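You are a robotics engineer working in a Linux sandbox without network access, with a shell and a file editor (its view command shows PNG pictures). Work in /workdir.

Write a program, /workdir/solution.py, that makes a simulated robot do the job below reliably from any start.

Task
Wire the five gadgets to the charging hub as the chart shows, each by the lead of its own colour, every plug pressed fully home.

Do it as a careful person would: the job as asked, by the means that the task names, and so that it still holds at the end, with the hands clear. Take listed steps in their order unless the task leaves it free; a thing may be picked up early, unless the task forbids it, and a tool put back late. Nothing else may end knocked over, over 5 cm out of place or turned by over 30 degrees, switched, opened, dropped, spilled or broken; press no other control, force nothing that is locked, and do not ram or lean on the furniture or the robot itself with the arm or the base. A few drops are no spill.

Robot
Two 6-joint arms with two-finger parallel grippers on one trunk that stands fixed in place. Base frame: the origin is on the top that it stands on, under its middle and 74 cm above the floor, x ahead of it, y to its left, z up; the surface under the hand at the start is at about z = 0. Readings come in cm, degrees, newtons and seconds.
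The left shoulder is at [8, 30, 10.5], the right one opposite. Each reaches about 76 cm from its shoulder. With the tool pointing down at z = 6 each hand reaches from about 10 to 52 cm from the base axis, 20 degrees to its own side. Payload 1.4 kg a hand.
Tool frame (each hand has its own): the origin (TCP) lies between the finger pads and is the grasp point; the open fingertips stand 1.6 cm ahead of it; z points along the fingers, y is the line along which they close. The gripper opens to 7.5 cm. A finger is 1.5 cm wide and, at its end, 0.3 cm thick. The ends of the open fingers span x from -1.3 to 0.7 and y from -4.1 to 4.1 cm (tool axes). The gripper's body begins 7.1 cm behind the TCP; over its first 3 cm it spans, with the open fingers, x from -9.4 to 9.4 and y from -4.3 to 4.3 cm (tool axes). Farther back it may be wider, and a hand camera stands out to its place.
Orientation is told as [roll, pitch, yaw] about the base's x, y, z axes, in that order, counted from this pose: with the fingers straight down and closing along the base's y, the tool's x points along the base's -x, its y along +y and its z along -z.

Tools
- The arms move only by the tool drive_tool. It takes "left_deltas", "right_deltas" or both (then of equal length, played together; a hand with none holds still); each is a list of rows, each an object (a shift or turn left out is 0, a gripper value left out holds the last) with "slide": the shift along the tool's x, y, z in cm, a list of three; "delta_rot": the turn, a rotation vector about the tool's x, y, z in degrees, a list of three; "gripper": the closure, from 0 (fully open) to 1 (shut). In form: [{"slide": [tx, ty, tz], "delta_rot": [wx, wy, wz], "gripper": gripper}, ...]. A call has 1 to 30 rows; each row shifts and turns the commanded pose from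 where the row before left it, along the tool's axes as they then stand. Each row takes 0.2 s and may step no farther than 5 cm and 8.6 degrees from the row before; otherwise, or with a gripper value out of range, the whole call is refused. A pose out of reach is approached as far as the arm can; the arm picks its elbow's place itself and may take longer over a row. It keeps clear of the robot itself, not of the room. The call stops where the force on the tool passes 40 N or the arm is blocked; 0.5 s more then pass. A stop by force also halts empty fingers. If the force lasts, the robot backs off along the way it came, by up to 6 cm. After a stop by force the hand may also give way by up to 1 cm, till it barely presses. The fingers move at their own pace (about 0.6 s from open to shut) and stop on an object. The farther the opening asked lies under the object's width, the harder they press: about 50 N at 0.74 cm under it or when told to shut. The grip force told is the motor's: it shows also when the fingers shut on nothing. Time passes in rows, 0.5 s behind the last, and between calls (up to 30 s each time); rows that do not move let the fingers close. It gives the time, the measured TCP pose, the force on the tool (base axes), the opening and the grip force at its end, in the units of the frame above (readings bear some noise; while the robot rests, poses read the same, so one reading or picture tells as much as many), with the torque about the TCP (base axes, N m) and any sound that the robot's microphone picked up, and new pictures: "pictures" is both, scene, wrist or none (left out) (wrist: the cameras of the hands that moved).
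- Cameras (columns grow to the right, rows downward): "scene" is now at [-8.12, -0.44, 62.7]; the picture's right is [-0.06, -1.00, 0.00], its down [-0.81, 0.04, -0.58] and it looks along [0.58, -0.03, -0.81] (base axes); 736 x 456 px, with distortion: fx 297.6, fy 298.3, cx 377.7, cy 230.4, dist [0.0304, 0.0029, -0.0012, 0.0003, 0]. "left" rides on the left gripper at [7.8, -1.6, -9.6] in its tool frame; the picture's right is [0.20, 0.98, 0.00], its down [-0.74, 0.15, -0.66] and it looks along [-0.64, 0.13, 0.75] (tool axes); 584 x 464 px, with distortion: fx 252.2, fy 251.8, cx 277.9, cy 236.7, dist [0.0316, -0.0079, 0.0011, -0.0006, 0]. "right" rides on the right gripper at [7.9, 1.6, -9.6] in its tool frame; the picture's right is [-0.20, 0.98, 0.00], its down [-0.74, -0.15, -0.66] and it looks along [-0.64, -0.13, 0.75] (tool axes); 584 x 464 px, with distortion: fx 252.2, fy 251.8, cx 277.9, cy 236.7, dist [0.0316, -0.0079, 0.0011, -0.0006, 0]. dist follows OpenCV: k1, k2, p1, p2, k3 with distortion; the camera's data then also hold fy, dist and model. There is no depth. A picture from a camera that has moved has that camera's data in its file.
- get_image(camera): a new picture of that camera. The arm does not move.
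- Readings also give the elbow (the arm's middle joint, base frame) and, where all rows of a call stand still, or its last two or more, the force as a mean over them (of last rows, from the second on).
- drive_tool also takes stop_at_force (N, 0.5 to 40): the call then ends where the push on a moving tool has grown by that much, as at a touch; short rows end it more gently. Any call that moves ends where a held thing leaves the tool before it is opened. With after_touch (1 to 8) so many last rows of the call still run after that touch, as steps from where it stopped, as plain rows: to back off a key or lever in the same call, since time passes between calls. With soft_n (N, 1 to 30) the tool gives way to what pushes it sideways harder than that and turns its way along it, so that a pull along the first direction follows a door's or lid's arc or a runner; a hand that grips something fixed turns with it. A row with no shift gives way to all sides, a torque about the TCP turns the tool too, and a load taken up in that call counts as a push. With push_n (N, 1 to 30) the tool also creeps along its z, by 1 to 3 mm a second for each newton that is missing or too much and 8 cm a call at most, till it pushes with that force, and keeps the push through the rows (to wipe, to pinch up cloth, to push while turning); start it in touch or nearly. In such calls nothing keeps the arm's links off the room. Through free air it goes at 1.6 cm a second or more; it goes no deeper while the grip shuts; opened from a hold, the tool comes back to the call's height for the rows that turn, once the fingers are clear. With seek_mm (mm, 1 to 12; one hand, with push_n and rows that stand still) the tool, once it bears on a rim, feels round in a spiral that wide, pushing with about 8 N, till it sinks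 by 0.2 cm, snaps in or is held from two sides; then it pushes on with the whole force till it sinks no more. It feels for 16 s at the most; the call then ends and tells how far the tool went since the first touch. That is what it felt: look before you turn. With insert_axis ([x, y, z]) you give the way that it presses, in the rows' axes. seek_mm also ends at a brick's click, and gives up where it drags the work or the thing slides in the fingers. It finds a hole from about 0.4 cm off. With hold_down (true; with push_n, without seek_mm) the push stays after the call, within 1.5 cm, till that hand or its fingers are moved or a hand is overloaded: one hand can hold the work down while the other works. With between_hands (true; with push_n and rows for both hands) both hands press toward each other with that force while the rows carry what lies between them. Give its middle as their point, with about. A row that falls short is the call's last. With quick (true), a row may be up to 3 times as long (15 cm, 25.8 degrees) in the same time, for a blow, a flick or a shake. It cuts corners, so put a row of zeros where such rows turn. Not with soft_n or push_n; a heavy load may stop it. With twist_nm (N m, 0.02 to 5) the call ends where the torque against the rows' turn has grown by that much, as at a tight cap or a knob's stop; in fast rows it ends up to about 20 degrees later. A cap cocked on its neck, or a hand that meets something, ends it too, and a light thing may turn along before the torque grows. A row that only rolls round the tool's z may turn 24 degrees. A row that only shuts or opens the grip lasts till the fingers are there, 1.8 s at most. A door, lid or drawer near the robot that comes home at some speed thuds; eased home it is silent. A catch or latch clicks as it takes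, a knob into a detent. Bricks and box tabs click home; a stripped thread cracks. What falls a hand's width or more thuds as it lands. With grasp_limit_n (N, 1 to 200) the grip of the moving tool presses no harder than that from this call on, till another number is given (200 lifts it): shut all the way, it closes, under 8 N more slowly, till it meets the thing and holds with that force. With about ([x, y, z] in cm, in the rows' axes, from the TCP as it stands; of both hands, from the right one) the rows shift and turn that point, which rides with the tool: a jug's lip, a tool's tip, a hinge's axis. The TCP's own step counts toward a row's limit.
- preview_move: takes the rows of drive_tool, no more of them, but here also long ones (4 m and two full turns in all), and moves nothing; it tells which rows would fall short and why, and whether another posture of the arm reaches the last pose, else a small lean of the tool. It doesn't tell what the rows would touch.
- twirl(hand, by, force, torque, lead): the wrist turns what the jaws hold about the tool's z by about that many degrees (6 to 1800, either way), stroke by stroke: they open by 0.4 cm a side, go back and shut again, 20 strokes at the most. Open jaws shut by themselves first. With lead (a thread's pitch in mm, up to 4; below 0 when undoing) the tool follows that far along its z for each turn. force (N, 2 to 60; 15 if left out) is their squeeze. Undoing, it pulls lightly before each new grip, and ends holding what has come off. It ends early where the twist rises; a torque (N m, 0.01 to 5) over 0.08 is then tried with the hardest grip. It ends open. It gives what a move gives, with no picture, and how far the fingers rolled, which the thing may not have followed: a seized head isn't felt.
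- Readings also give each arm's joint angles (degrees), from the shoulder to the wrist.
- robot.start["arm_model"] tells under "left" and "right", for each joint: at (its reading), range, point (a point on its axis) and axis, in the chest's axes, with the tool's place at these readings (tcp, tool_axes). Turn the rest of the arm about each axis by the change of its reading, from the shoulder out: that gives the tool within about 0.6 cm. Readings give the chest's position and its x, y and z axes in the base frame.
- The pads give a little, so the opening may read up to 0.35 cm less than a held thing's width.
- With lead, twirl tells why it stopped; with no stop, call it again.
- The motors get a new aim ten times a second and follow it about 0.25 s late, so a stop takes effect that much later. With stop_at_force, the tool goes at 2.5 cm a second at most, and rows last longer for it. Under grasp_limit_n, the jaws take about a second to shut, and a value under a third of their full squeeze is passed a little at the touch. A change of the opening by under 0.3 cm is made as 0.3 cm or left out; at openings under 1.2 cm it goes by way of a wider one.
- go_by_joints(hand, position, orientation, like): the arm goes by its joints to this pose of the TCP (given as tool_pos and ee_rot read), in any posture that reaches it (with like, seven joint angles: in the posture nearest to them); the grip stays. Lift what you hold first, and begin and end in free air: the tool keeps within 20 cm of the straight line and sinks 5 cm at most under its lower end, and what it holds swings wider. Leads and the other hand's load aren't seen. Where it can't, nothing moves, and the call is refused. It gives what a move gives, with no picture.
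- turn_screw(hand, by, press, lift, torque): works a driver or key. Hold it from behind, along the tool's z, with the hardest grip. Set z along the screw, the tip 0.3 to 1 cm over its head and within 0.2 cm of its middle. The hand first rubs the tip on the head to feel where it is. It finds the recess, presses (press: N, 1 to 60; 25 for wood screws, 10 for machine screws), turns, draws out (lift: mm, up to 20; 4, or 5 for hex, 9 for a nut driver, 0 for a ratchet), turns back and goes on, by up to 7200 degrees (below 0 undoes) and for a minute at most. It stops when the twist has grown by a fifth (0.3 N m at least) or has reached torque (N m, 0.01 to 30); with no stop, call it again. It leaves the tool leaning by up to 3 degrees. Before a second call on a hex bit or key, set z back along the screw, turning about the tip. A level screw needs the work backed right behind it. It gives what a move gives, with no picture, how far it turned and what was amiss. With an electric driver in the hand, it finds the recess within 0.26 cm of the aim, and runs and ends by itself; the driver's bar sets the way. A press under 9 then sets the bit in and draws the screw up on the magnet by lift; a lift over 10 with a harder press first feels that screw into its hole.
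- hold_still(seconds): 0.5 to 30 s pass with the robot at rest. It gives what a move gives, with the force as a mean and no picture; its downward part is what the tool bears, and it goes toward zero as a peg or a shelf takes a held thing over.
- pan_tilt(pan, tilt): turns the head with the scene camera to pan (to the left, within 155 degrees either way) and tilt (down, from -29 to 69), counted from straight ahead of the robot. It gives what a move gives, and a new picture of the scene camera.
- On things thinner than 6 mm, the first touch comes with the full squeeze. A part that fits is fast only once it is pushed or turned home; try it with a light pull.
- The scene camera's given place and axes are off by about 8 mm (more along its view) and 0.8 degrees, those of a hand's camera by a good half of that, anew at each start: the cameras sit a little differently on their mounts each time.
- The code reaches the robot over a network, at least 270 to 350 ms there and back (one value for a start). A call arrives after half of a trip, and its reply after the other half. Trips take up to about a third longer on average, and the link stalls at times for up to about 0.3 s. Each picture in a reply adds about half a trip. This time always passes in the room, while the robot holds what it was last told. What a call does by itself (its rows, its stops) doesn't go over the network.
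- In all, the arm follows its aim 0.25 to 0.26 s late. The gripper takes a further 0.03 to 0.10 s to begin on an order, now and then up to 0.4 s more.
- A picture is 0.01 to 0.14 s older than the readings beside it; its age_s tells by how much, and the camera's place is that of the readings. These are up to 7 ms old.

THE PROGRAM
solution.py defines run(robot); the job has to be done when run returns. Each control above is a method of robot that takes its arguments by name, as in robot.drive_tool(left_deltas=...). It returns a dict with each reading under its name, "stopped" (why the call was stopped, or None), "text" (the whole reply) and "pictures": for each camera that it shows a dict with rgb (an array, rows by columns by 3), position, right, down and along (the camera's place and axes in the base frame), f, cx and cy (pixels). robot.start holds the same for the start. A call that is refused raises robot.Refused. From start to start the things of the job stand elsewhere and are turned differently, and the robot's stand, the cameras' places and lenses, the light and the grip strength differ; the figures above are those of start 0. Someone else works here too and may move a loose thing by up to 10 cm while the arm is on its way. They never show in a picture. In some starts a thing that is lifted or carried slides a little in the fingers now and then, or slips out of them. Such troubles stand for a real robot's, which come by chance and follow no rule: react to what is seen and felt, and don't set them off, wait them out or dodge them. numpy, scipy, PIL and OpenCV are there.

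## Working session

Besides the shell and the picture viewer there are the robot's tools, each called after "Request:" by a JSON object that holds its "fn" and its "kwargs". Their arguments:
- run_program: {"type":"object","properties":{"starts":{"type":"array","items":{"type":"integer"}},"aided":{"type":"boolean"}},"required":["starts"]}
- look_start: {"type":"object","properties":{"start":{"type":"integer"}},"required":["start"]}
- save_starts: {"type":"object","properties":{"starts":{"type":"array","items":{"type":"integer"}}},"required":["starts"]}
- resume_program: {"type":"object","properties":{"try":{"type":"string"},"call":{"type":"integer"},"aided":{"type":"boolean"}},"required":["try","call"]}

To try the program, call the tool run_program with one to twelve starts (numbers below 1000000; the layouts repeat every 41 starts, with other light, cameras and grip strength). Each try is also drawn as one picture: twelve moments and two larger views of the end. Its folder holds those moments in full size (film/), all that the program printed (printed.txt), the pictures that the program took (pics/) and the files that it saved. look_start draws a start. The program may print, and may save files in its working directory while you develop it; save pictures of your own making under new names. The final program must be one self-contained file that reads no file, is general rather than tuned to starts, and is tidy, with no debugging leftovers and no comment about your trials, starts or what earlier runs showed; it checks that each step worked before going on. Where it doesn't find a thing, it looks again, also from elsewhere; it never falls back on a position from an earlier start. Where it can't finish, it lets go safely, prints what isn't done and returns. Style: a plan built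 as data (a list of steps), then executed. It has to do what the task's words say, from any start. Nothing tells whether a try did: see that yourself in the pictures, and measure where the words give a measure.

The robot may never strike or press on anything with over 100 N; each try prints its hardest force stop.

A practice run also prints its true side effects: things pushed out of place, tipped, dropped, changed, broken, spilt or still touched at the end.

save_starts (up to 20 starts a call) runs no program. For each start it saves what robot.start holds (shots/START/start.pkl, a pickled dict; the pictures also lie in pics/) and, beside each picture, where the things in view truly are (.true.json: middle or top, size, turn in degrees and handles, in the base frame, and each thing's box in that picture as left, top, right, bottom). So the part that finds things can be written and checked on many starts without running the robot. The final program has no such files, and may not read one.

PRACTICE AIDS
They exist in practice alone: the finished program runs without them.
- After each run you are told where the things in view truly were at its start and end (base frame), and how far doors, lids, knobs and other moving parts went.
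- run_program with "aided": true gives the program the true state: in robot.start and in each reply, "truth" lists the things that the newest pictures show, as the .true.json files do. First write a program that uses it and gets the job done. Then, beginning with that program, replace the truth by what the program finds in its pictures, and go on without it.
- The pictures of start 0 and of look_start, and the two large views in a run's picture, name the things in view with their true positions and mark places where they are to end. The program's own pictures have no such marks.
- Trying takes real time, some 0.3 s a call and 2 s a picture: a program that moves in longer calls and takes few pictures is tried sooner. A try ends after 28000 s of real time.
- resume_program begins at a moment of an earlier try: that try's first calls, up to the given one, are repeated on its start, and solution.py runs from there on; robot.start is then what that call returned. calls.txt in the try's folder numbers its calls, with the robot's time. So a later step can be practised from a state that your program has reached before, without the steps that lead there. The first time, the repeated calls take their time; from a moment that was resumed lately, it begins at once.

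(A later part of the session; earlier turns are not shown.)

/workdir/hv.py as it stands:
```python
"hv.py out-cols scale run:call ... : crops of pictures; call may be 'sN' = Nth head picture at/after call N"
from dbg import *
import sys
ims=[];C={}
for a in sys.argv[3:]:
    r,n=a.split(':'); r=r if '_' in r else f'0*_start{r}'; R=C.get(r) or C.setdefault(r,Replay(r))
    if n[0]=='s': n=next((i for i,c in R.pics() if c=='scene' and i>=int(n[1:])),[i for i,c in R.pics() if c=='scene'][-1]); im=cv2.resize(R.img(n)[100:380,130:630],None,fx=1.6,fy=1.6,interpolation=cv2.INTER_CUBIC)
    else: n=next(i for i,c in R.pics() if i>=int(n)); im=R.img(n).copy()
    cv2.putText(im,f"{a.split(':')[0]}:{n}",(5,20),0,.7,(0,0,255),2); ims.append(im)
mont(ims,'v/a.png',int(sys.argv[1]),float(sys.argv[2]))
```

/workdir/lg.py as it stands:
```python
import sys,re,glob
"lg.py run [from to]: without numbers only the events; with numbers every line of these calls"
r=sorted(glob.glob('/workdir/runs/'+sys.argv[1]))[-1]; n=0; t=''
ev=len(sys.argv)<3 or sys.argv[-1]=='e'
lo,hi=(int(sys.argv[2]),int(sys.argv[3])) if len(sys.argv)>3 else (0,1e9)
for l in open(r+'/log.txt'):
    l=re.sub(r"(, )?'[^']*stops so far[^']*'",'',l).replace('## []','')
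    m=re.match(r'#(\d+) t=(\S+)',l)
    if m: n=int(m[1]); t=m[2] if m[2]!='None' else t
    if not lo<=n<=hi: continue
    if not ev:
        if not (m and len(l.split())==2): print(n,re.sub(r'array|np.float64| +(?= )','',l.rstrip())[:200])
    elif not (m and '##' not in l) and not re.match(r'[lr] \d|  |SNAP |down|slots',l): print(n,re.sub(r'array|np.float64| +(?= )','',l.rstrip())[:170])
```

View /workdir/v/a.png

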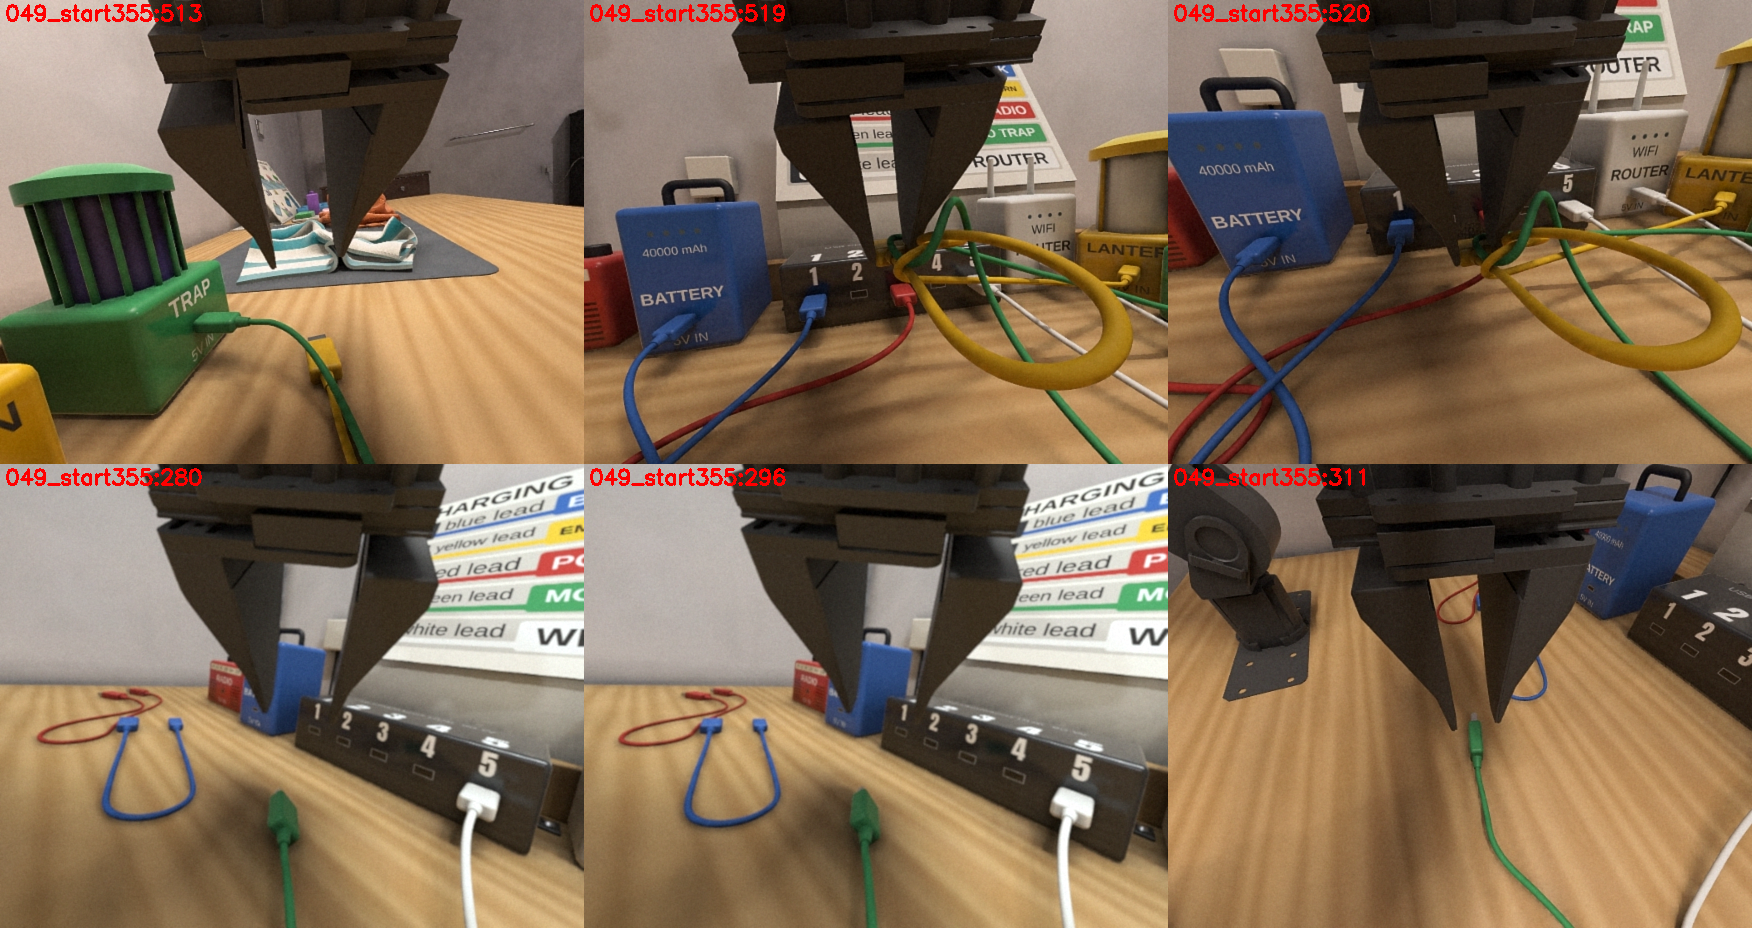

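```bash
cd /workdir && for r in 331 345 357; do echo == $r; python3 lg.py 049_start$r 42 900 e | grep -v -E "face|spiral|press|held \[|touch|eased|heard: snap|check_gadget|pushed|close look|weight|cord \[" | cut -c1-170; done
```

```text
== 331
42 calibrated [1767 1952 2030 2189 1889 1685 1124 1939 403 1908 955 1221 1029 1585 1809 750 1080 1561 1685 1071 1522 449 188 1339 1384] [-0.25 0.02 0.61 -0.36 0.09 0.82] 
42 hub [47.52 4.57 0. ] [-0.72 0.18 0. ] 0.7852797
42 STEP find the gadgets and the leads
43 STEP draw the leads off the gadgets
43 STEP plug in the leads that arch over a gadget
43 STEP stand the gadgets against the rail
44 PUSH blue [45.67 21.43 14.71] [47.42 20.67 0. ] left
50 PUSH red [46.03 34.87 10.4 ] [48.67 34.49 0. ] left
55 PUSH yellow [ 46.81 -23.42 2.1 ] [ 47.57 -23.52 0. ] right
68 CARRY green [ 59.21 -31.58 -29.62] [ 44.27 -35.61 0. ] right [ 0.45 0.78 -0.42]
75 gadget width 6.57 [ 0.01 -0.12 0.06]
89 PUSH green [ 44.55 -35.63 -1.33] [ 47.27 -35.56 0. ] right
99 TUG green gadget [ 35.22 -12.87 61.49] [ 32.73 -17.44 421.49] [ -2.43 -13.79 0. ] right [ 0.67 0. -0.74]
105 width 0.3 0.4
106 cord held 0.3 4.7
114 CARRY white [ 44.26 -11.95 -16.93] [ 37.42 -11.83 0. ] right [ 0. 0.26 -0.97]
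121 gadget width 6.5 [-0.07 -0.02 0.19]
131 PUSH white [ 37.42 -11.83 0. ] [ 48.42 -11.83 0. ] right
140 STEP plug the blue lead into the battery pack
141 STATE blue [ 35.36 26.42 100.64] False 0.13 False False [ 31.03 25.37 103.78]
141 LAY blue gadget [ 38.71 9.01 223.64] left 20 {'gadget': ([ 35.89, 31.8 , -19.4 ]), 'hub': ([ 37.15, 36.07, -16.26])} 8.949762662171885
147 #147 t=367.4 ## ['stopped in row 1 (left hand): the held thing left the tool; the commanded pose is now the measured one']
147 width 0.3 0.4
148 cord held 0.3 4.8
158 STATE blue [ 36.61 32.64 -14.61] True 0.36 False True [ 36.48 35.8 -21.08]
158 LAY blue gadget [19.01 38.31 93.39] left 0 {'gadget': ([36.52, 21.74, -0. ]), 'hub': ([36.52, 26.14, -0. ])} 4.6718225928779775
165 width 0.33 0.4
166 cord held 0.3 7.3
175 TAKE blue gadget [36.05 19.45 -2.05] left
181 width 1.29 1.4
195 STEP plug the blue lead into port 1
199 TAKE blue hub [38.16 29.14 18.62] left
207 width 1.72 1.8
223 STEP plug the green lead into the mosquito trap
227 STATE green [ 33.11 -26.59 79.62] True 0.13 False True [ 30.81 -12.67 66.35]
227 TAKE green gadget [ 33.11 -26.59 79.62] right
234 width 1.32 1.4
246 STEP plug the green lead into port 4
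250 TAKE green hub [ 30.62 -13.41 69.07] right
258 width 1.72 1.8
271 STEP plug the red lead into the pocket radio
275 STATE red [32.91 41.76 61.04] True 0.06 False False [28.8 42.91 73.74]
275 TAKE red gadget [32.91 41.76 61.04] left
283 width 1.09 1.2
296 STEP plug the red lead into port 3
300 TAKE red hub [29.03 43.05 65.77] left
307 width 1.72 1.8
321 STEP plug the white lead into the wifi router
325 STATE white [32.74 10.88 80.42] True 0.2 False True [28.93 11.87 72.06]
325 LAY white gadget [ 26.73 -6.18 170.42] right 0 {'gadget': ([ 38.2 , -23.06, 63.59]), 'hub': ([ 34.84, -21.01, 55.22])} 5.781361388822864
333 width 0.33 0.4
334 cord held 0.33 5.9
343 STATE white [ 39.04 -24.37 71.09] True 0.15 False True [ 33.59 -20.93 69.02]
343 TAKE white gadget [ 39.04 -24.37 71.09] right
351 width 1.29 1.4
364 STEP plug the white lead into port 5
368 TAKE white hub [ 39.02 -18.35 -69.47] left
375 width 1.72 1.8
388 STEP plug the yellow lead into the emergency lantern
392 STATE yellow [ 23.88 -10.22 107.62] True 0.07 False True [ 19.07 -10.67 121.81]
392 LAY yellow gadget [ 23.95 -35.17 170.62] right 0 {'gadget': ([ 36.1 , -17.1 , 71.91]), 'hub': ([ 31.94, -14.66, 86.1 ])} 5.928578825773114
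398 width 0.33 0.4
399 cord held 0.3 7.4
409 STATE yellow [ 34.47 -18.94 26.02] True 0.6 False True [ 31.07 -17.78 83.49]
409 LAY yellow gadget [ 22.15 -39.68 155.02] right 0 {'gadget': ([ 38.43, -16.98, 60. ]), 'hub': ([ 34.62, -14.78, 60. ])} 5.762673813180384
417 width 0.3 0.4
418 #418 t=1095.8 ## ['stopped in row 3 (right hand): the held thing left the tool; the commanded pose is now the measured one']
418 TROUBLE the right arm stopped: stopped in row 3 (right hand): the held thing left the tool; the commanded pose is now the measured one
421 STEP plug the yellow lead into the emergency lantern
425 STATE yellow [ 34.21 -18.98 29.4 ] True 0.69 False True [ 30.12 -20.44 -161.39]
425 LAY yellow gadget [ 22.69 -40.57 353.4 ] right 0 {'gadget': ([ 35.95, -20.5 , -15. ]), 'hub': ([ 37.09, -16.25, -15. ])} 4.838223377182838
433 #433 t=1125.5 ## ['stopped in row 1 (right hand): the held thing left the tool; the commanded pose is now the measured one']
433 width 0.33 0.4
434 cord held 0.33 4.2
444 STATE yellow [ 33.73 -17.97 -7.84] True 0.17 False True [ 29.05 -17.73 -175.53]
444 TAKE yellow gadget [ 33.73 -17.97 -7.84] right
452 width 0.92 1.2
474 pulled 0 [-0.79 0.12 0.13] [ 1.9 0.8 -0.3]
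475 TROUBLE the yellow plug does not go into the emergency lantern
478 STEP plug the yellow lead into the emergency lantern
482 STATE yellow [ 37.35 -18.65 5.75] True 0.09 False True [ 35.89 -23.47 3.7 ]
482 TAKE yellow gadget [ 37.35 -18.65 5.75] right
490 width 0.99 1.2
502 STEP plug the yellow lead into port 2
506 TUG yellow hub [ 37.51 -24.74 -2.2 ] [ 22.06 -20.15 303.8 ] [-5. 8.66 0. ] right [ 0. 0. -1.]
513 width 0.23 0.4
514 cord held 0.23 1.7
523 CARRY yellow [ 43.33 -22.23 -19.01] [ 46.57 -21.3 0. ] right [ 0.91 0. -0.42]
530 gadget width 6.17 [0.05 0.01 0.06]
545 TAKE yellow hub [ 38. -26.57 -20.86] right
552 width 0.92 1.8
552 STRETCH [ 14.52 9.43 105. ]
562 TAKE yellow hub [ 16.71 5.14 123.46] right
568 width 1.68 1.8
583 STEP check that every plug is home
587 STEP take the hands clear
== 345
42 PUSH red [44.26 23.4 -5.95] [48.6 23.61 0. ] left
48 PUSH yellow [ 46.14 -32.39 -4.81] [ 47.5 -32.15 0. ] right
61 CARRY blue [41.37 9.52 25.19] [46.35 10.52 0. ] left [ 0.91 0. -0.42]
68 gadget width 5.48 [-0.06 -0. -0.09]
78 PUSH blue [46.35 10.52 0. ] [47.35 10.52 0. ] left
87 CARRY green [ 45.73 -45.05 -25.62] [ 46.2 -43.72 0. ] right [ 0.88 0.23 -0.42]
94 gadget width 6.72 [ 0.11 -0.03 0.01]
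104 PUSH green [ 46.2 -43.72 0. ] [ 47.2 -43.72 0. ] right
113 STEP plug the green lead into the mosquito trap
114 STATE green [ 36.78 -16.28 116.03] False 0.14 True False [ 32.85 -18.16 114.18]
114 LAY green gadget [ 37.8 -44.47 206.03] right 42 {'gadget': ([ 33.41, -34.19, 64.78]), 'hub': ([ 29.48, -32.3 , 62.93])} 10.021929608914244
121 width 0.32 0.4
122 cord held 0.32 5.3
132 STATE green [ 34.67 -34.67 59.73] True 0.1 False True [ 29.99 -34.12 66.92]
132 TAKE green gadget [ 34.67 -34.67 59.73] right
139 width 1.28 1.4
152 STEP plug the green lead into port 4
156 TAKE green hub [ 30.39 -33.75 68.22] right
163 width 1.72 1.8
175 STEP plug the red lead into the pocket radio
179 STATE red [34.12 35.16 91.05] True 0.05 False True [29.64 34.91 93.64]
179 LAY red gadget [ 34.5 11.1 235.05] left 0 {'gadget': ([35.1 , 28.91, 28.93]), 'hub': ([32.79, 32.75, 31.52])} 4.024598349800289
185 width 0.32 0.4
186 cord held 0.32 8.1
196 STATE red [35.45 27.26 19.16] True 0.9 False False [35.87 24.97 3.24]
196 LAY red gadget [ 12.49 17.82 313.16] right 42 {'gadget': ([32.02, 21.21, 15. ]), 'hub': ([30.88, 25.46, 15. ])} 12.811608460915856
203 width 0.32 0.4
204 cord held 0.32 4.5
214 RELAY red gadget [28.15 22. 62.7 ] [35.45 22. 15. ] left [-1.99 0. 1.74] [ 0.34 0. -0.94]
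216 TROUBLE the red plug lies otherwise than it seemed
218 STEP plug the red lead into the pocket radio
222 STATE red [28.43 21.68 36.52] True 0.84 False False [28.55 19.28 -1.28]
222 LAY red gadget [ 6.78 13.84 138.52] right 42 {'gadget': ([36.45, 16.13, 0. ]), 'hub': ([36.45, 20.53, 0. ])} 27.68628817538709
228 width 0.32 0.4
229 cord held 0.32 5.9
239 STATE red [37.69 15.82 8.07] True 0.94 True True [ 34.53 15.82 116.12]
239 LAY red gadget [ 13.17 16.98 293.07] right 20 {'gadget': ([30.5 , 21.78, 45. ]), 'hub': ([27.39, 24.89, 45. ])} 7.142288108915425
245 width 0.32 0.4
246 cord held 0.32 5.1
256 TAKE red gadget [31.36 21. 43.58] left
263 width 1.04 1.2
276 STEP plug the red lead into port 3
280 TUG red hub [42.7 24.66 21.41] [ 28.87 21.91 363.41] [-9.4 -3.42 0. ] left [ 0. 0. -1.]
286 width 0.44 0.4
287 cord held 0.4 13.2
296 PUSH red [39.83 21.85 10.53] [48.6 21.47 0. ] left
307 TUG red hub [43.43 24.11 21.4 ] [ 25.9 19.74 363.4 ] [-4.6 -3.86 0. ] left [ 0. 0. -1.]
313 width 0.32 0.4
314 cord held 0.32 6.3
322 TUG red hub [41.39 24.14 21.97] [ 27.08 20.06 336.97] [-7.66 -6.43 0. ] left [ 0. 0. -1.]
329 width 0.32 0.4
330 cord held 0.32 4.3
339 CARRY red [41.14 19.57 17.41] [47.6 20.32 0. ] left [ 0. -0.26 -0.97]
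345 gadget width 6.0 [-0.12 0.09 -0.04]
360 TUG red hub [40.95 22.8 24.96] [ 25.32 17.13 330.96] [-5.64 -2.05 0. ] left [ 0. 0. -1.]
367 width 0.32 0.4
368 cord held 0.32 4.8
377 CARRY red [42.87 19.51 12.41] [47.6 20.32 0. ] left [ 0. 0. -1.]
382 gadget width 6.0 [-0.09 0.04 -0.03]
386 #386 t=986.7 ## ['stopped in row 6 (left hand): the held thing left the tool; the commanded pose is now the measured one']
393 TUG red hub [40.53 22.88 28.99] [ 26.18 15.87 343.99] [-7.66 -6.43 0. ] left [ 0. 0. -1.]
399 width 0.4 0.4
400 cord held 0.36 11.2
409 CARRY red [39.25 18.15 25.54] [47.6 20.32 0. ] left [ 0. -0.26 -0.97]
416 gadget width 6.0 [-0.14 -0.1 -0.08]
431 TUG red hub [41.22 21.67 14.61] [ 23.41 14.6 374.61] [-3. 5.2 0. ] left [ 0. 0. -1.]
439 #439 t=1107.6 ## ['stopped in row 1 (left hand): the held thing left the tool; the commanded pose is now the measured one']
439 width 0.36 0.4
440 cord held 0.48 0.2
440 TROUBLE the fingers have not closed on the red cord alone
442 STEP plug the red lead into port 3
446 TUG red hub [41.34 21.71 13.97] [ 24.75 17.29 310.97] [-6. 0. 0.] right [-0.67 0. -0.74]
453 width 0.32 0.4
454 cord held 0.32 4.4
463 CARRY red [42.15 19.22 9.28] [47.6 20.32 0. ] left [ 0. 0. -1.]
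470 gadget width 6.0 [-0. -0.05 0.08]
485 TUG red hub [41.07 21.81 15.94] [ 24.15 15.27 366.94] [-3. -5.2 0. ] left [ 0. 0. -1.]
491 #491 t=1225.4 ## ['stopped in row 1 (left hand): the held thing left the tool; the commanded pose is now the measured one']
491 width 0.32 0.4
492 cord held 0.32 3.2
500 TUG red hub [38.26 22.58 38.83] [ 25.63 15.99 317.83] [-5.64 -2.05 0. ] left [ 0. 0. -1.]
506 width 0.32 0.4
507 cord held 0.32 4.7
516 CARRY red [42.65 19.52 19.1 ] [47.6 20.32 0. ] left [ 0. -0.26 -0.97]
522 gadget width 6.0 [-0.05 0.07 -0.03]
537 TUG red hub [40.11 22.9 31.83] [ 26.79 15.09 328.83] [-10. 0. 0.] left [ 0. 0. -1.]
542 width 0.28 0.4
543 #543 t=1341.5 ## ['stopped in row 3 (left hand): the held thing left the tool; the commanded pose is now the measured one']
543 TROUBLE the left arm stopped: stopped in row 3 (left hand): the held thing left the tool; the commanded pose is now the measured one
546 STEP plug the red lead into port 3
550 TUG red hub [39.65 22.47 32.62] [ 24.32 12.66 392.62] [-1.04 -5.91 0. ] left [ 0. 0. -1.]
558 #558 t=1371.9 ## ['stopped in row 1 (left hand): the held thing left the tool; the commanded pose is now the measured one']
558 width 0.12 0.4
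559 cord held 0.32 3.5
567 TAKE red hub [36.74 21.78 48.02] right
573 width 1.68 1.8
585 STEP plug the blue lead into the battery pack
589 STATE blue [ 26.9 10.53 -106.56] True 0.78 True True [29.18 14.61 99.75]
589 TAKE blue gadget [ 26.9 10.53 -106.56] left
596 width 1.68 1.4
596 TROUBLE this is the blue plug for the hub
599 STEP plug the blue lead into the battery pack
603 STATE blue [29.54 14.12 82.59] True 0.86 False True [28.19 13.06 91.27]
603 LAY blue gadget [ 30.42 -4.24 340.59] left 0 {'gadget': ([36.45, 22.87, 0. ]), 'hub': ([36.45, 27.27, 0. ])} 2.813800681997535
610 width 0.32 0.4
611 cord held 0.32 5.8
621 STATE blue [ 36.79 15.63 -15.71] True 0.59 False True [34.71 30.51 14.72]
621 LAY blue gadget [18.87 21.79 92.29] left 20 {'gadget': ([23.35, 13.97, 60. ]), 'hub': ([19.54, 16.17, 60. ])} 8.798643762691583
627 width 0.32 0.4
628 cord held 0.32 4.0
637 TAKE blue gadget [28.44 9.73 27.29] left
643 width 1.32 1.4
656 STEP plug the blue lead into port 1
660 TAKE blue hub [ 15.97 18.75 119.94] right
667 width 1.68 1.8
680 STEP plug the white lead into the wifi router
684 STATE white [27.51 -5.47 79.31] True 0.12 False True [23.27 -4.54 76.28]
684 LAY white gadget [ 21. -22.21 139.31] right 0 {'gadget': ([ 33.53, -25.31, 75.55]), 'hub': ([ 29.36, -24.1 , 72.51])} 4.5890699301063815
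691 width 0.36 0.4
692 #692 t=1710.9 ## ['stopped in row 3 (right hand): the held thing left the tool; the commanded pose is now the measured one']
692 TROUBLE the right arm stopped: stopped in row 3 (right hand): the held thing left the tool; the commanded pose is now the measured one
695 STEP plug the white lead into the wifi router
699 STATE white [27.27 -6.22 89.18] True 0.11 False True [23.24 -4.49 76.59]
699 TAKE white gadget [27.27 -6.22 89.18] right
704 width 1.32 1.4
716 STEP plug the white lead into port 5
720 TAKE white hub [23.11 -4.55 98.14] right
727 width 1.72 1.8
739 STEP plug the yellow lead into the emergency lantern
743 STATE yellow [ 18.28 -17.09 99.11] True 0.07 False False [ 13.83 -16.69 92.57]
743 TAKE yellow gadget [ 18.28 -17.09 99.11] right
749 width 1.12 1.2
761 STEP plug the yellow lead into port 2
765 RELAY yellow hub [ 14.21 -18.39 93.77] [ 26.45 -12.39 45. ] left [-0.05 -0. 1.66] [-0.67 0. -0.74]
772 width 1.72 1.8
781 TAKE yellow hub [ 26.52 -11.86 55.44] right
787 width 1.72 1.8
801 STEP check that every plug is home
805 STEP take the hands clear
== 357
42 calibrated [1467 1713 1685 1783 1388 1075 1152 1549 1057 1465 824 751 1380 1104 1605 665 1197 1593 1705 630 1377 470 193 1134 1674] [-1.28 -0.04 0.09 -0.09 -0.26 0.96]
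42 hub [47.34 24.58 0. ] [-2.49 -0.77 0. ] 0.7743498
42 STEP find the gadgets and the leads
43 STEP draw the leads off the gadgets
43 STEP plug in the leads that arch over a gadget
43 STEP stand the gadgets against the rail
44 PUSH yellow [45.45 -2.79 3.45] [47.39 -2.96 0. ] right
54 CARRY green [ 59.16 -11.3 21.22] [ 44.09 -15.42 0. ] right [ 0.88 0.23 -0.42]
61 gadget width 6.73 [ 0.08 -0.02 0.14]
75 PUSH green [ 44.15 -15.42 1.98] [ 47.09 -15.53 0. ] right
85 TUG blue gadget [45.35 54.88 54.83] [ 34.42 40.93 351.83] [-14. 0. 0.] left [ 0.34 0. -0.94]
93 width 0.32 0.4
94 cord held 0.31 5.2
102 CARRY red [46.82 43.47 0.03] [47.49 50.38 0. ] left [ 0. 0.26 -0.97]
107 gadget width 6.0 [-0.17 0.01 -0.09]
117 PUSH red [47.49 50.38 0. ] [48.49 50.38 0. ] left
126 CARRY blue [ 37.13 30.78 -15.76] [46.24 40.58 0. ] left [ 0.91 0. -0.42]
133 gadget width 5.5 [-0.03 0.01 -0.24]
143 PUSH blue [46.24 40.58 0. ] [47.24 40.58 0. ] left
152 CARRY white [43.25 8.85 23.66] [47.24 7.93 0. ] left [ 0. -0.5 -0.87]
157 gadget width 6.49 [-0.11 0.08 -0.13]
167 PUSH white [47.24 7.93 0. ] [48.24 7.93 0. ] left
176 STEP plug the blue lead into the battery pack
177 STATE blue [36.16 48.44 26.93] True 0.63 False True [34.42 50.45 21.09]
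177 LAY blue gadget [ 19.74 40.65 107.93] left 0 {'gadget': ([36.34, 55.88, 0. ]), 'hub': ([36.34, 60.28, 0. ])} 3.261359124866164
184 width 0.33 0.4
185 cord held 0.31 7.3
194 STATE blue [35.76 56.11 8.69] True 0.14 False False [36.18 64.36 7.61]
194 LAY blue gadget [18.51 58.97 89.69] left 0 {'gadget': ([36.34, 45.87, 0. ]), 'hub': ([36.34, 50.27, 0. ])} 1.5611323660579741
201 width 0.33 0.4
202 cord held 0.32 5.1
211 TAKE blue gadget [35.06 44.07 -1.36] left
218 width 1.3 1.4
230 STEP plug the blue lead into port 1
234 TAKE blue hub [36.17 52.95 6.27] left
240 width 1.72 1.8
252 STEP plug the green lead into the mosquito trap
256 STATE green [35.21 5.2 84.78] True 0.11 False False [30.74 5.56 87.54]
256 TAKE green gadget [35.21 5.2 84.78] right
263 width 1.28 1.4
278 STEP plug the green lead into port 4
282 RELAY green hub [30.26 0.99 50.85] [35.34 3.99 15. ] right [-2.65 0. 1.66] [ 0.67 0. -0.74]
290 width 1.71 1.8
299 TAKE green hub [35.23 4.27 27.47] left
306 width 1.71 1.8
318 STEP plug the white lead into the wifi router
322 STATE white [31.66 21.65 71.17] True 0.13 False True [27.42 22.92 74.7 ]
322 LAY white gadget [ 26.22 5.61 212.17] left 0 {'gadget': ([ 35.23, 8.4 , -31.95]), 'hub': ([ 37.44, 12.25, -28.42])} 6.479584117011623
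329 width 0.32 0.4
330 cord held 0.31 7.4
340 STATE white [ 34.26 7.27 -40.83] True 1.0 False True [ 31.75 5.47 -60.81]
340 LAY white gadget [ 21.02 19.4 223.17] left 0 {'gadget': ([ 35.24, 23.42, -30. ]), 'hub': ([ 37.44, 27.23, -30. ])} 5.641842674395738
348 width 0.34 0.4
349 cord held 0.33 5.7
358 TAKE white gadget [36.3 27.26 -6.44] left
363 #363 t=946.9 ## ['stopped in row 5 (left hand): the force on the tool passed its limit at 40 N (the readings are from after the stop); the commanded pose is now the m
363 TROUBLE the left arm stopped: stopped in row 5 (left hand): the force on the tool passed its limit at 40 N (the readings are from after the stop); the commanded pose 
365 STEP plug the white lead into the wifi router
369 STATE white [36.36 27.27 -6.48] False 1.0 False True [ 34.34 24.64 -65.09]
369 LAY white gadget [20.31 33.41 89.52] left 0 {'gadget': ([ 35.24, 8.42, -30. ]), 'hub': ([ 37.44, 12.23, -30. ])} 5.60133677379066
376 #376 t=978.5 ## ['stopped in row 1 (left hand): the held thing left the tool; the commanded pose is now the measured one']
376 width 0.32 0.4
377 cord held 0.32 5.3
387 STATE white [33.66 12. 0.74] True 0.85 False True [ 36.94 10.42 -42.83]
387 LAY white gadget [20.03 19.04 60.74] left 0 {'gadget': ([ 35.24, 23.42, -30. ]), 'hub': ([ 37.44, 27.23, -30. ])} 5.248739376854235
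395 width 0.34 0.4
396 cord held 0.33 4.1
405 TAKE white gadget [ 34.3 24.5 -27.99] left
413 width 1.31 1.4
429 STEP plug the white lead into port 5
433 TAKE white hub [38.24 26.15 51.27] left
439 width 1.72 1.8
454 STEP plug the red lead into the pocket radio
458 STATE red [ 28.92 39.26 140.73] False 0.54 False True [ 26.14 45.08 102.69]
458 LAY red gadget [ 21.99 21.18 164.73] left 0 {'gadget': ([37.44, 58.42, 30. ]), 'hub': ([35.24, 62.23, 30. ])} 3.8696669569320616
466 width 0.32 0.4
467 cord held 0.31 6.6
478 STATE red [36.09 59.16 54.05] True 0.12 False False [33.3 62.12 71.38]
478 TAKE red gadget [36.09 59.16 54.05] left
485 width 1.11 1.2
496 STEP plug the red lead into port 3
500 TAKE red hub [34.64 63.3 62.98] left
507 width 1.71 1.8
520 STEP plug the yellow lead into the emergency lantern
524 STATE yellow [15.08 12.91 85.56] True 0.07 False False [10.59 13.29 85.82]
524 TAKE yellow gadget [15.08 12.91 85.56] right
530 width 1.08 1.2
543 STEP plug the yellow lead into port 2
547 RELAY yellow hub [10.66 13.4 92.29] [26.34 16.4 15. ] right [-2.65 0. 1.66] [ 0.67 0. -0.74]
553 width 1.68 1.8
562 TAKE yellow hub [26.2 17.15 47.06] left
568 width 1.71 1.8
580 STEP check that every plug is home
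584 STEP take the hands clear
```

```bash
cd /workdir && python3 hv.py 3 0.8 049_start345:s176 049_start345:s193 049_start345:s211 049_start345:s236 049_start345:s253 049_start345:s277 049_start345:s304 049_start345:s357 049_start345:s586 049_start345:s618 049_start345:s681 049_start345:s802
```

```text
(no output)
```

View /workdir/v/a.png

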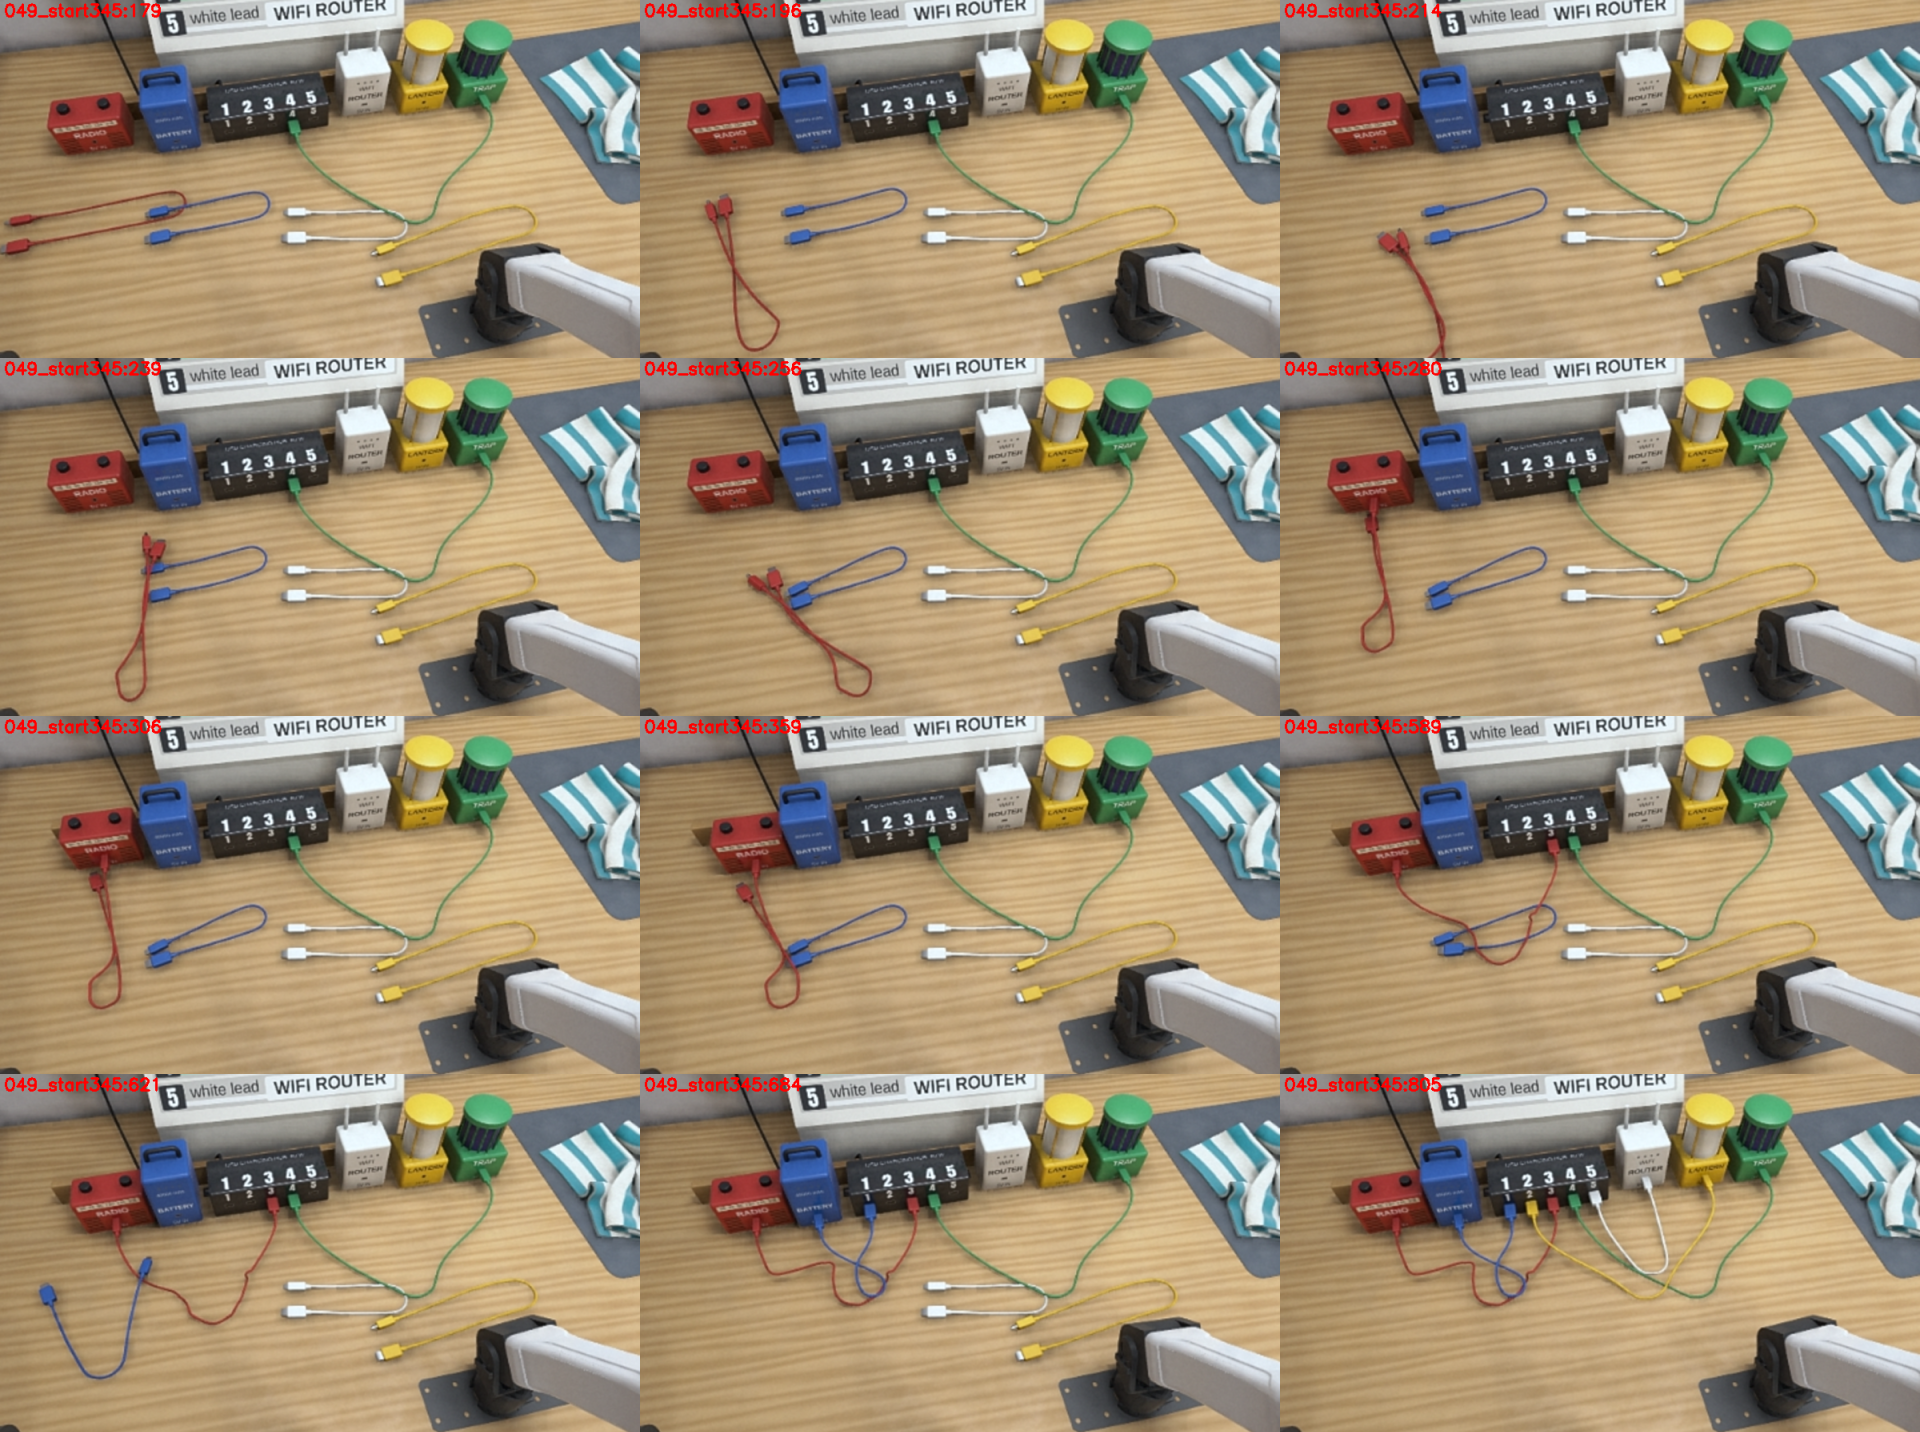

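```bash
cd /workdir && ls runs | grep -E "^0(2[0-9]|3|4)" | tr '\n' ' '; ls *.py | tr '\n' ' '; cat t_len.py | head -40; grep -n "LAY" runs/049_start345/printed.txt | head -3; grep -n -A12 "LAY red gadget \[ 34.5 " runs/049_start345/printed.txt | cut -c1-200 | head -20
```

```text
020_start82 020_start83 020_start84 020_start86 020_start87 020_start89 020_start90 020_start92 020_start93 020_start96 020_start98 020_start99 021_start102 021_start103 021_start107 021_start110 021_start112 021_start115 021_start118 021_start119 021_start120 021_start124 021_start125 021_start137 022_start146 022_start147 022_start149 022_start150 022_start152 022_start154 022_start155 022_start157 022_start158 022_start161 022_start162 022_start163 023_start150 024_start150 025_start146 025_start147 025_start149 025_start150 025_start152 025_start154 025_start155 025_start157 025_start158 025_start161 025_start162 025_start163 026_start155 026_start165 026_start166 026_start168 026_start169 026_start170 026_start171 026_start173 026_start175 026_start176 026_start177 026_start178 027_start146 028_start164 028_start166 028_start167 028_start170 028_start172 028_start174 028_start179 028_start180 028_start181 028_start182 028_start187 028_start196 029_start181 030_start183 030_start184 030_start185 030_start186 030_start189 030_start192 030_start194 030_start197 030_start200 030_start201 030_start221 030_start222 031_start183 032_start206 032_start208 032_start211 032_start217 032_start224 032_start228 032_start235 032_start237 032_start240 032_start245 032_start262 032_start263 033_start224 034_start224 035_start224 036_start224 037_start224 038_start224 039_start237 040_start237 041_start289 041_start291 041_start292 041_start294 041_start300 041_start302 041_start313 041_start314 041_start319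 041_start322 041_start326 042_start289 043_start314 044_start314 045_start314 046_start314 047_start314 048_start314 049_start330 049_start331 049_start332 049_start334 049_start343 049_start345 049_start355 049_start357 049_start358 049_start363 049_start364 049_start367 build.py cal0.py dbg.py devhead.py devlib.py ds.py e.py e1.py e2.py e3.py e4.py e5.py e6.py e7.py ed.py ev.py exp1.py faces.py fake.py final.py fiterr.py gauge2.py geo.py hc.py hf.py hv.py kin.py last.py lay.py lay2.py lg.py mont.py prog.py sfm.py six.py solution.py st.py t.py t1.py t2.py t_a.py t_after.py t_by.py t_cal.py t_cal2.py t_cal3.py t_chart.py t_chart2.py t_chat.py t_chk.py t_close.py t_cord.py t_cord2.py t_d2.py t_d3.py t_d4.py t_d5.py t_d6.py t_dr.py t_drag.py t_droop.py t_face.py t_flip.py t_g.py t_head.py t_held.py t_hub.py t_ins.py t_lay.py t_len.py t_over.py t_pinch.py t_plan.py t_put.py t_reach.py t_res.py t_router.py t_router2.py t_sock.py t_sur.py t_tab.py t_tip.py t_tr2.py t_trace.py t_tug.py t_u2.py t_under.py t_val.py t_why.py tips.py tr.py x.py from dbg import *
import sys,prog
prog.note=lambda *a:None
def scene(R,n):
    "station with the head view of the survey at or after call n"
    k=next(i for i,c in R.pics() if c=='scene' and i>=n); st,_,view,_=R.look(k)
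    robot=[drum(5,0,12),*(s for a in st.arms for s in a.solids(a.q,a.opening))]
    st.scene=view,covered(view,robot,1),colour_shares(view,st.hub-[15,0,0],25)
    st.loose={c:free_plugs(st,c,st.scene) for c in GADGETS}
    return st
if __name__=='__main__':
  for r in sorted(glob.glob('runs/022_*')):
    R=Replay(r[5:]); st=scene(R,R.snaps[1]+1); s=r[9:]
    for c in GADGETS:
        L=st.loose[c]; s+=f' | {c[0]}'
        for e,p in L.items():
            t=lead_from(st,c,e); o=L.get(other_end(e))
            if o is not None:
                d=np.hypot(*(t[:,:2]-(o-3.2*along(o[2]))[:2]).T); k=d[8:].argmin()+8 if len(d)>8 else 0
                s+=f' {k}/{len(t)}({d[k]:.1f})'
            else: s+=f' -/{len(t)}'
    print(s)
```

```bash
cd /workdir && cat dbg.py | head -90; cat t_flip.py t_after.py t_lay.py | head -90; cat lg.py; grep -n "LAY" runs/049_start345/* 2>/dev/null | head -3; ls runs/049_start345 | head -30
```

```text
from prog import *; from ds import *; from mont import mont
import glob,os
np.set_printoptions(precision=2,suppress=True,linewidth=200)
class Replay:
    "station at a given call of a recorded run"
    def __init__(s,run):
        s.run=sorted(glob.glob('/workdir/runs/'+run))[-1]; s.C=calls(s.run)
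        s.snaps=sorted(int(re.findall(r'state(\d+)',f)[0]) for f in glob.glob(s.run+'/state*.pkl'))
        first=[int(m[1]) for l in open(s.run+'/log.txt') if (m:=re.match(r'#(\d+) ',l))][0]; s.off=first-1
    def reply(s,n):
        r={}
        for c in s.C[:n-s.off+1]: r.update(c[2]); r['pictures']=c[2].get('pictures')
        return r
    def at(s,n):
        class R: start=s.reply(n); Refused=Exception
        k=max(x for x in s.snaps if x<=n); return resumed(R,f'{s.run}/state{k}.pkl')
    def pics(s): return [(i+s.off,c) for i,x in enumerate(s.C) for c in (x[2].get('pictures') or {}) if i]
    def img(s,n):
        (c,p),=s.C[n-s.off][2]['pictures'].items(); im=p['rgb'][...,::-1]
        return np.ascontiguousarray(im if c=='scene' else im[::-1,::-1])
    def look(s,n):
        st=s.at(n); (c,p),=st.reply['pictures'].items()
        if c=='scene': return st,None,View(p,st.head.camera(p)),None
        arm=st.arms[c=='right']; return (st,arm,*arm.look())
def gray(x): return np.dstack([np.clip(x*255,0,255).astype(np.uint8)]*3)
def flip(x): return np.ascontiguousarray(x[::-1,::-1])
import glob,re,json,numpy as np
for r in sorted(glob.glob('runs/02[2568]_*')+glob.glob('runs/030_*')):
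    n=0; out=[]
    for l in open(r+'/log.txt'):
        if m:=re.match(r'#(\d+)',l): n=int(m[1])
        if m:=re.match(r'  gadget (green|yellow) \[(.*?)\] (\S+) \[(.*?)\]',l):
            p=np.array(m[2].split(),float); d=np.array(m[4].split(),float); f=float(m[3])
            if abs(d[2])>50 and f>0.3: out.append(f'{n}:{m[1][0]}{p.round(0).tolist()}{f}')
    if out: print(r[5:],len(out),*out[:6])
H={}
for f in sorted(glob.glob('shots/*/pics/*scene*.true.json')+glob.glob('shots/*/*scene*.true.json')):
    s=int(f.split('/')[1]); T=json.load(open(f)); T=T if isinstance(T,list) else T.get('things',T)
    for t in T:
        if t['name'] in('mosquito trap','emergency lantern'): H.setdefault(t['name'],{})[s%41]=(round(t['centre'][0]),round((t['yaw']+90+180)%360-180))
for k,v in H.items(): print(k,sorted(v.items()))
import glob,re,sys,numpy as np
def arrs(l): return [np.array(x.split(),float) for x in re.findall(r'\[([-\d. e]+)\]',l)]
for r in sorted(glob.glob('runs/02[56]_*')):
    L=open(r+'/log.txt').read().split('\n'); last=None; n=0
    for i,l in enumerate(L):
        if m:=re.match(r'#(\d+)',l): n=int(m[1])
        if l.startswith('LAY'): last=l.split()[1:3]
        if l.startswith('STATE') and last and l.split()[1]==last[0]:
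            a=arrs(l); 
            if len(a)==2:
                p,t=a; h=np.radians(p[2]); d=t[:2]-p[:2]; s=1 if last[1]=='gadget' else -1
                side=s*(d[1]*np.cos(h)-d[0]*np.sin(h)); fw=d[0]*np.cos(h)+d[1]*np.sin(h); dh=(t[2]-p[2]+180)%360-180
            else: side=fw=dh=np.nan
            ev=[x.split()[0][:3] for x in L[i:] if re.match(r'(TAKE|TUG|RELAY|LAY) '+last[0],x) or (x.startswith('TROUBLE') and last[0] in x)]
            if not (abs(side-4.4)<1.2 and ev==['TAK','TAK']): print(r[5:],n,*last,f'{side:.1f} {fw:.1f} {dh:.0f}',l.split(']')[1].split('[')[0],' '.join(ev[:9]))
            else: print('.',end='')
            last=None
import glob,re,sys,numpy as np
for pre in sys.argv[1:]:
    G=[];E=[]
    for r in sorted(glob.glob(f'runs/{pre}_*')):
        L=open(r+'/log.txt').read().replace('array','').splitlines(); n=0
        for i,l in enumerate(L):
            if m:=re.match(r'#(\d+)',l): n=int(m[1])
            if m:=re.match(r'LAY (\w+) (\w+) \[.*?\] (\w+) (-?\d+) .*?\(\[(.*?)\]\).*?\(\[(.*?)\]\)',l):
                P=np.array([eval(m[5]),eval(m[6])])
                for x in L[i+1:]:
                    if x.startswith('TROUBLE'): break
                    if x.startswith('  plugs '+m[1]):
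                        S=[s for s in eval(x.split(m[1],1)[1]) if s[1]>.35][:2]
                        gap=np.hypot(*np.subtract(S[0][0],S[1][0])[:2]) if len(S)==2 else 0
                        err=np.hypot(*(np.mean([s[0] for s in S],0)-P.mean(0))[:2]) if S else 99
                        G.append(round(gap,1));E.append(round(err,1))
                        if gap<3 or err>6: print('  ',r[5:],n,m[1],m[4],'gap',round(gap,1),'err',round(err,1))
                        break
    print(pre,len(G),'gap',np.percentile(G,[5,25,50,75,95]),'err',np.percentile(E,[25,50,75,95]))
import sys,re,glob
"lg.py run [from to]: without numbers only the events; with numbers every line of these calls"
r=sorted(glob.glob('/workdir/runs/'+sys.argv[1]))[-1]; n=0; t=''
ev=len(sys.argv)<3 or sys.argv[-1]=='e'
lo,hi=(int(sys.argv[2]),int(sys.argv[3])) if len(sys.argv)>3 else (0,1e9)
for l in open(r+'/log.txt'):
    l=re.sub(r"(, )?'[^']*stops so far[^']*'",'',l).replace('## []','')
    m=re.match(r'#(\d+) t=(\S+)',l)
    if m: n=int(m[1]); t=m[2] if m[2]!='None' else t
    if not lo<=n<=hi: continue
    if not ev:
        if not (m and len(l.split())==2): print(n,re.sub(r'array|np.float64| +(?= )','',l.rstrip())[:200])
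    elif not (m and '##' not in l) and not re.match(r'[lr] \d|  |SNAP |down|slots',l): print(n,re.sub(r'array|np.float64| +(?= )','',l.rstrip())[:170])
runs/049_start345/log.txt:321:LAY green gadget [ 37.8  -44.47 206.03] right 42 {'gadget': array([ 33.41, -34.19,  64.78]), 'hub': array([ 29.48, -32.3 ,  62.93])} 10.021929608914244
runs/049_start345/log.txt:513:LAY red gadget [ 34.5   11.1  235.05] left 0 {'gadget': array([35.1 , 28.91, 28.93]), 'hub': array([32.79, 32.75, 31.52])} 4.024598349800289
runs/049_start345/log.txt:561:LAY red gadget [ 12.49  17.82 313.16] right 42 {'gadget': array([32.02, 21.21, 15.  ]), 'hub': array([30.88, 25.46, 15.  ])} 12.811608460915856
calls.pkl
calls.txt
calls00064.pkl
calls00267.pkl
calls00464.pkl
calls00661.pkl
calls00806.pkl
film
film.png
log.txt
pics
printed.txt
solution.py
state112.pkl
state113.pkl
state131.pkl
state155.pkl
state178.pkl
state195.pkl
state213.pkl
state221.pkl
state238.pkl
state255.pkl
state279.pkl
state294.pkl
state295.pkl
state305.pkl
state306.pkl
state321.pkl
state337.pkl
```

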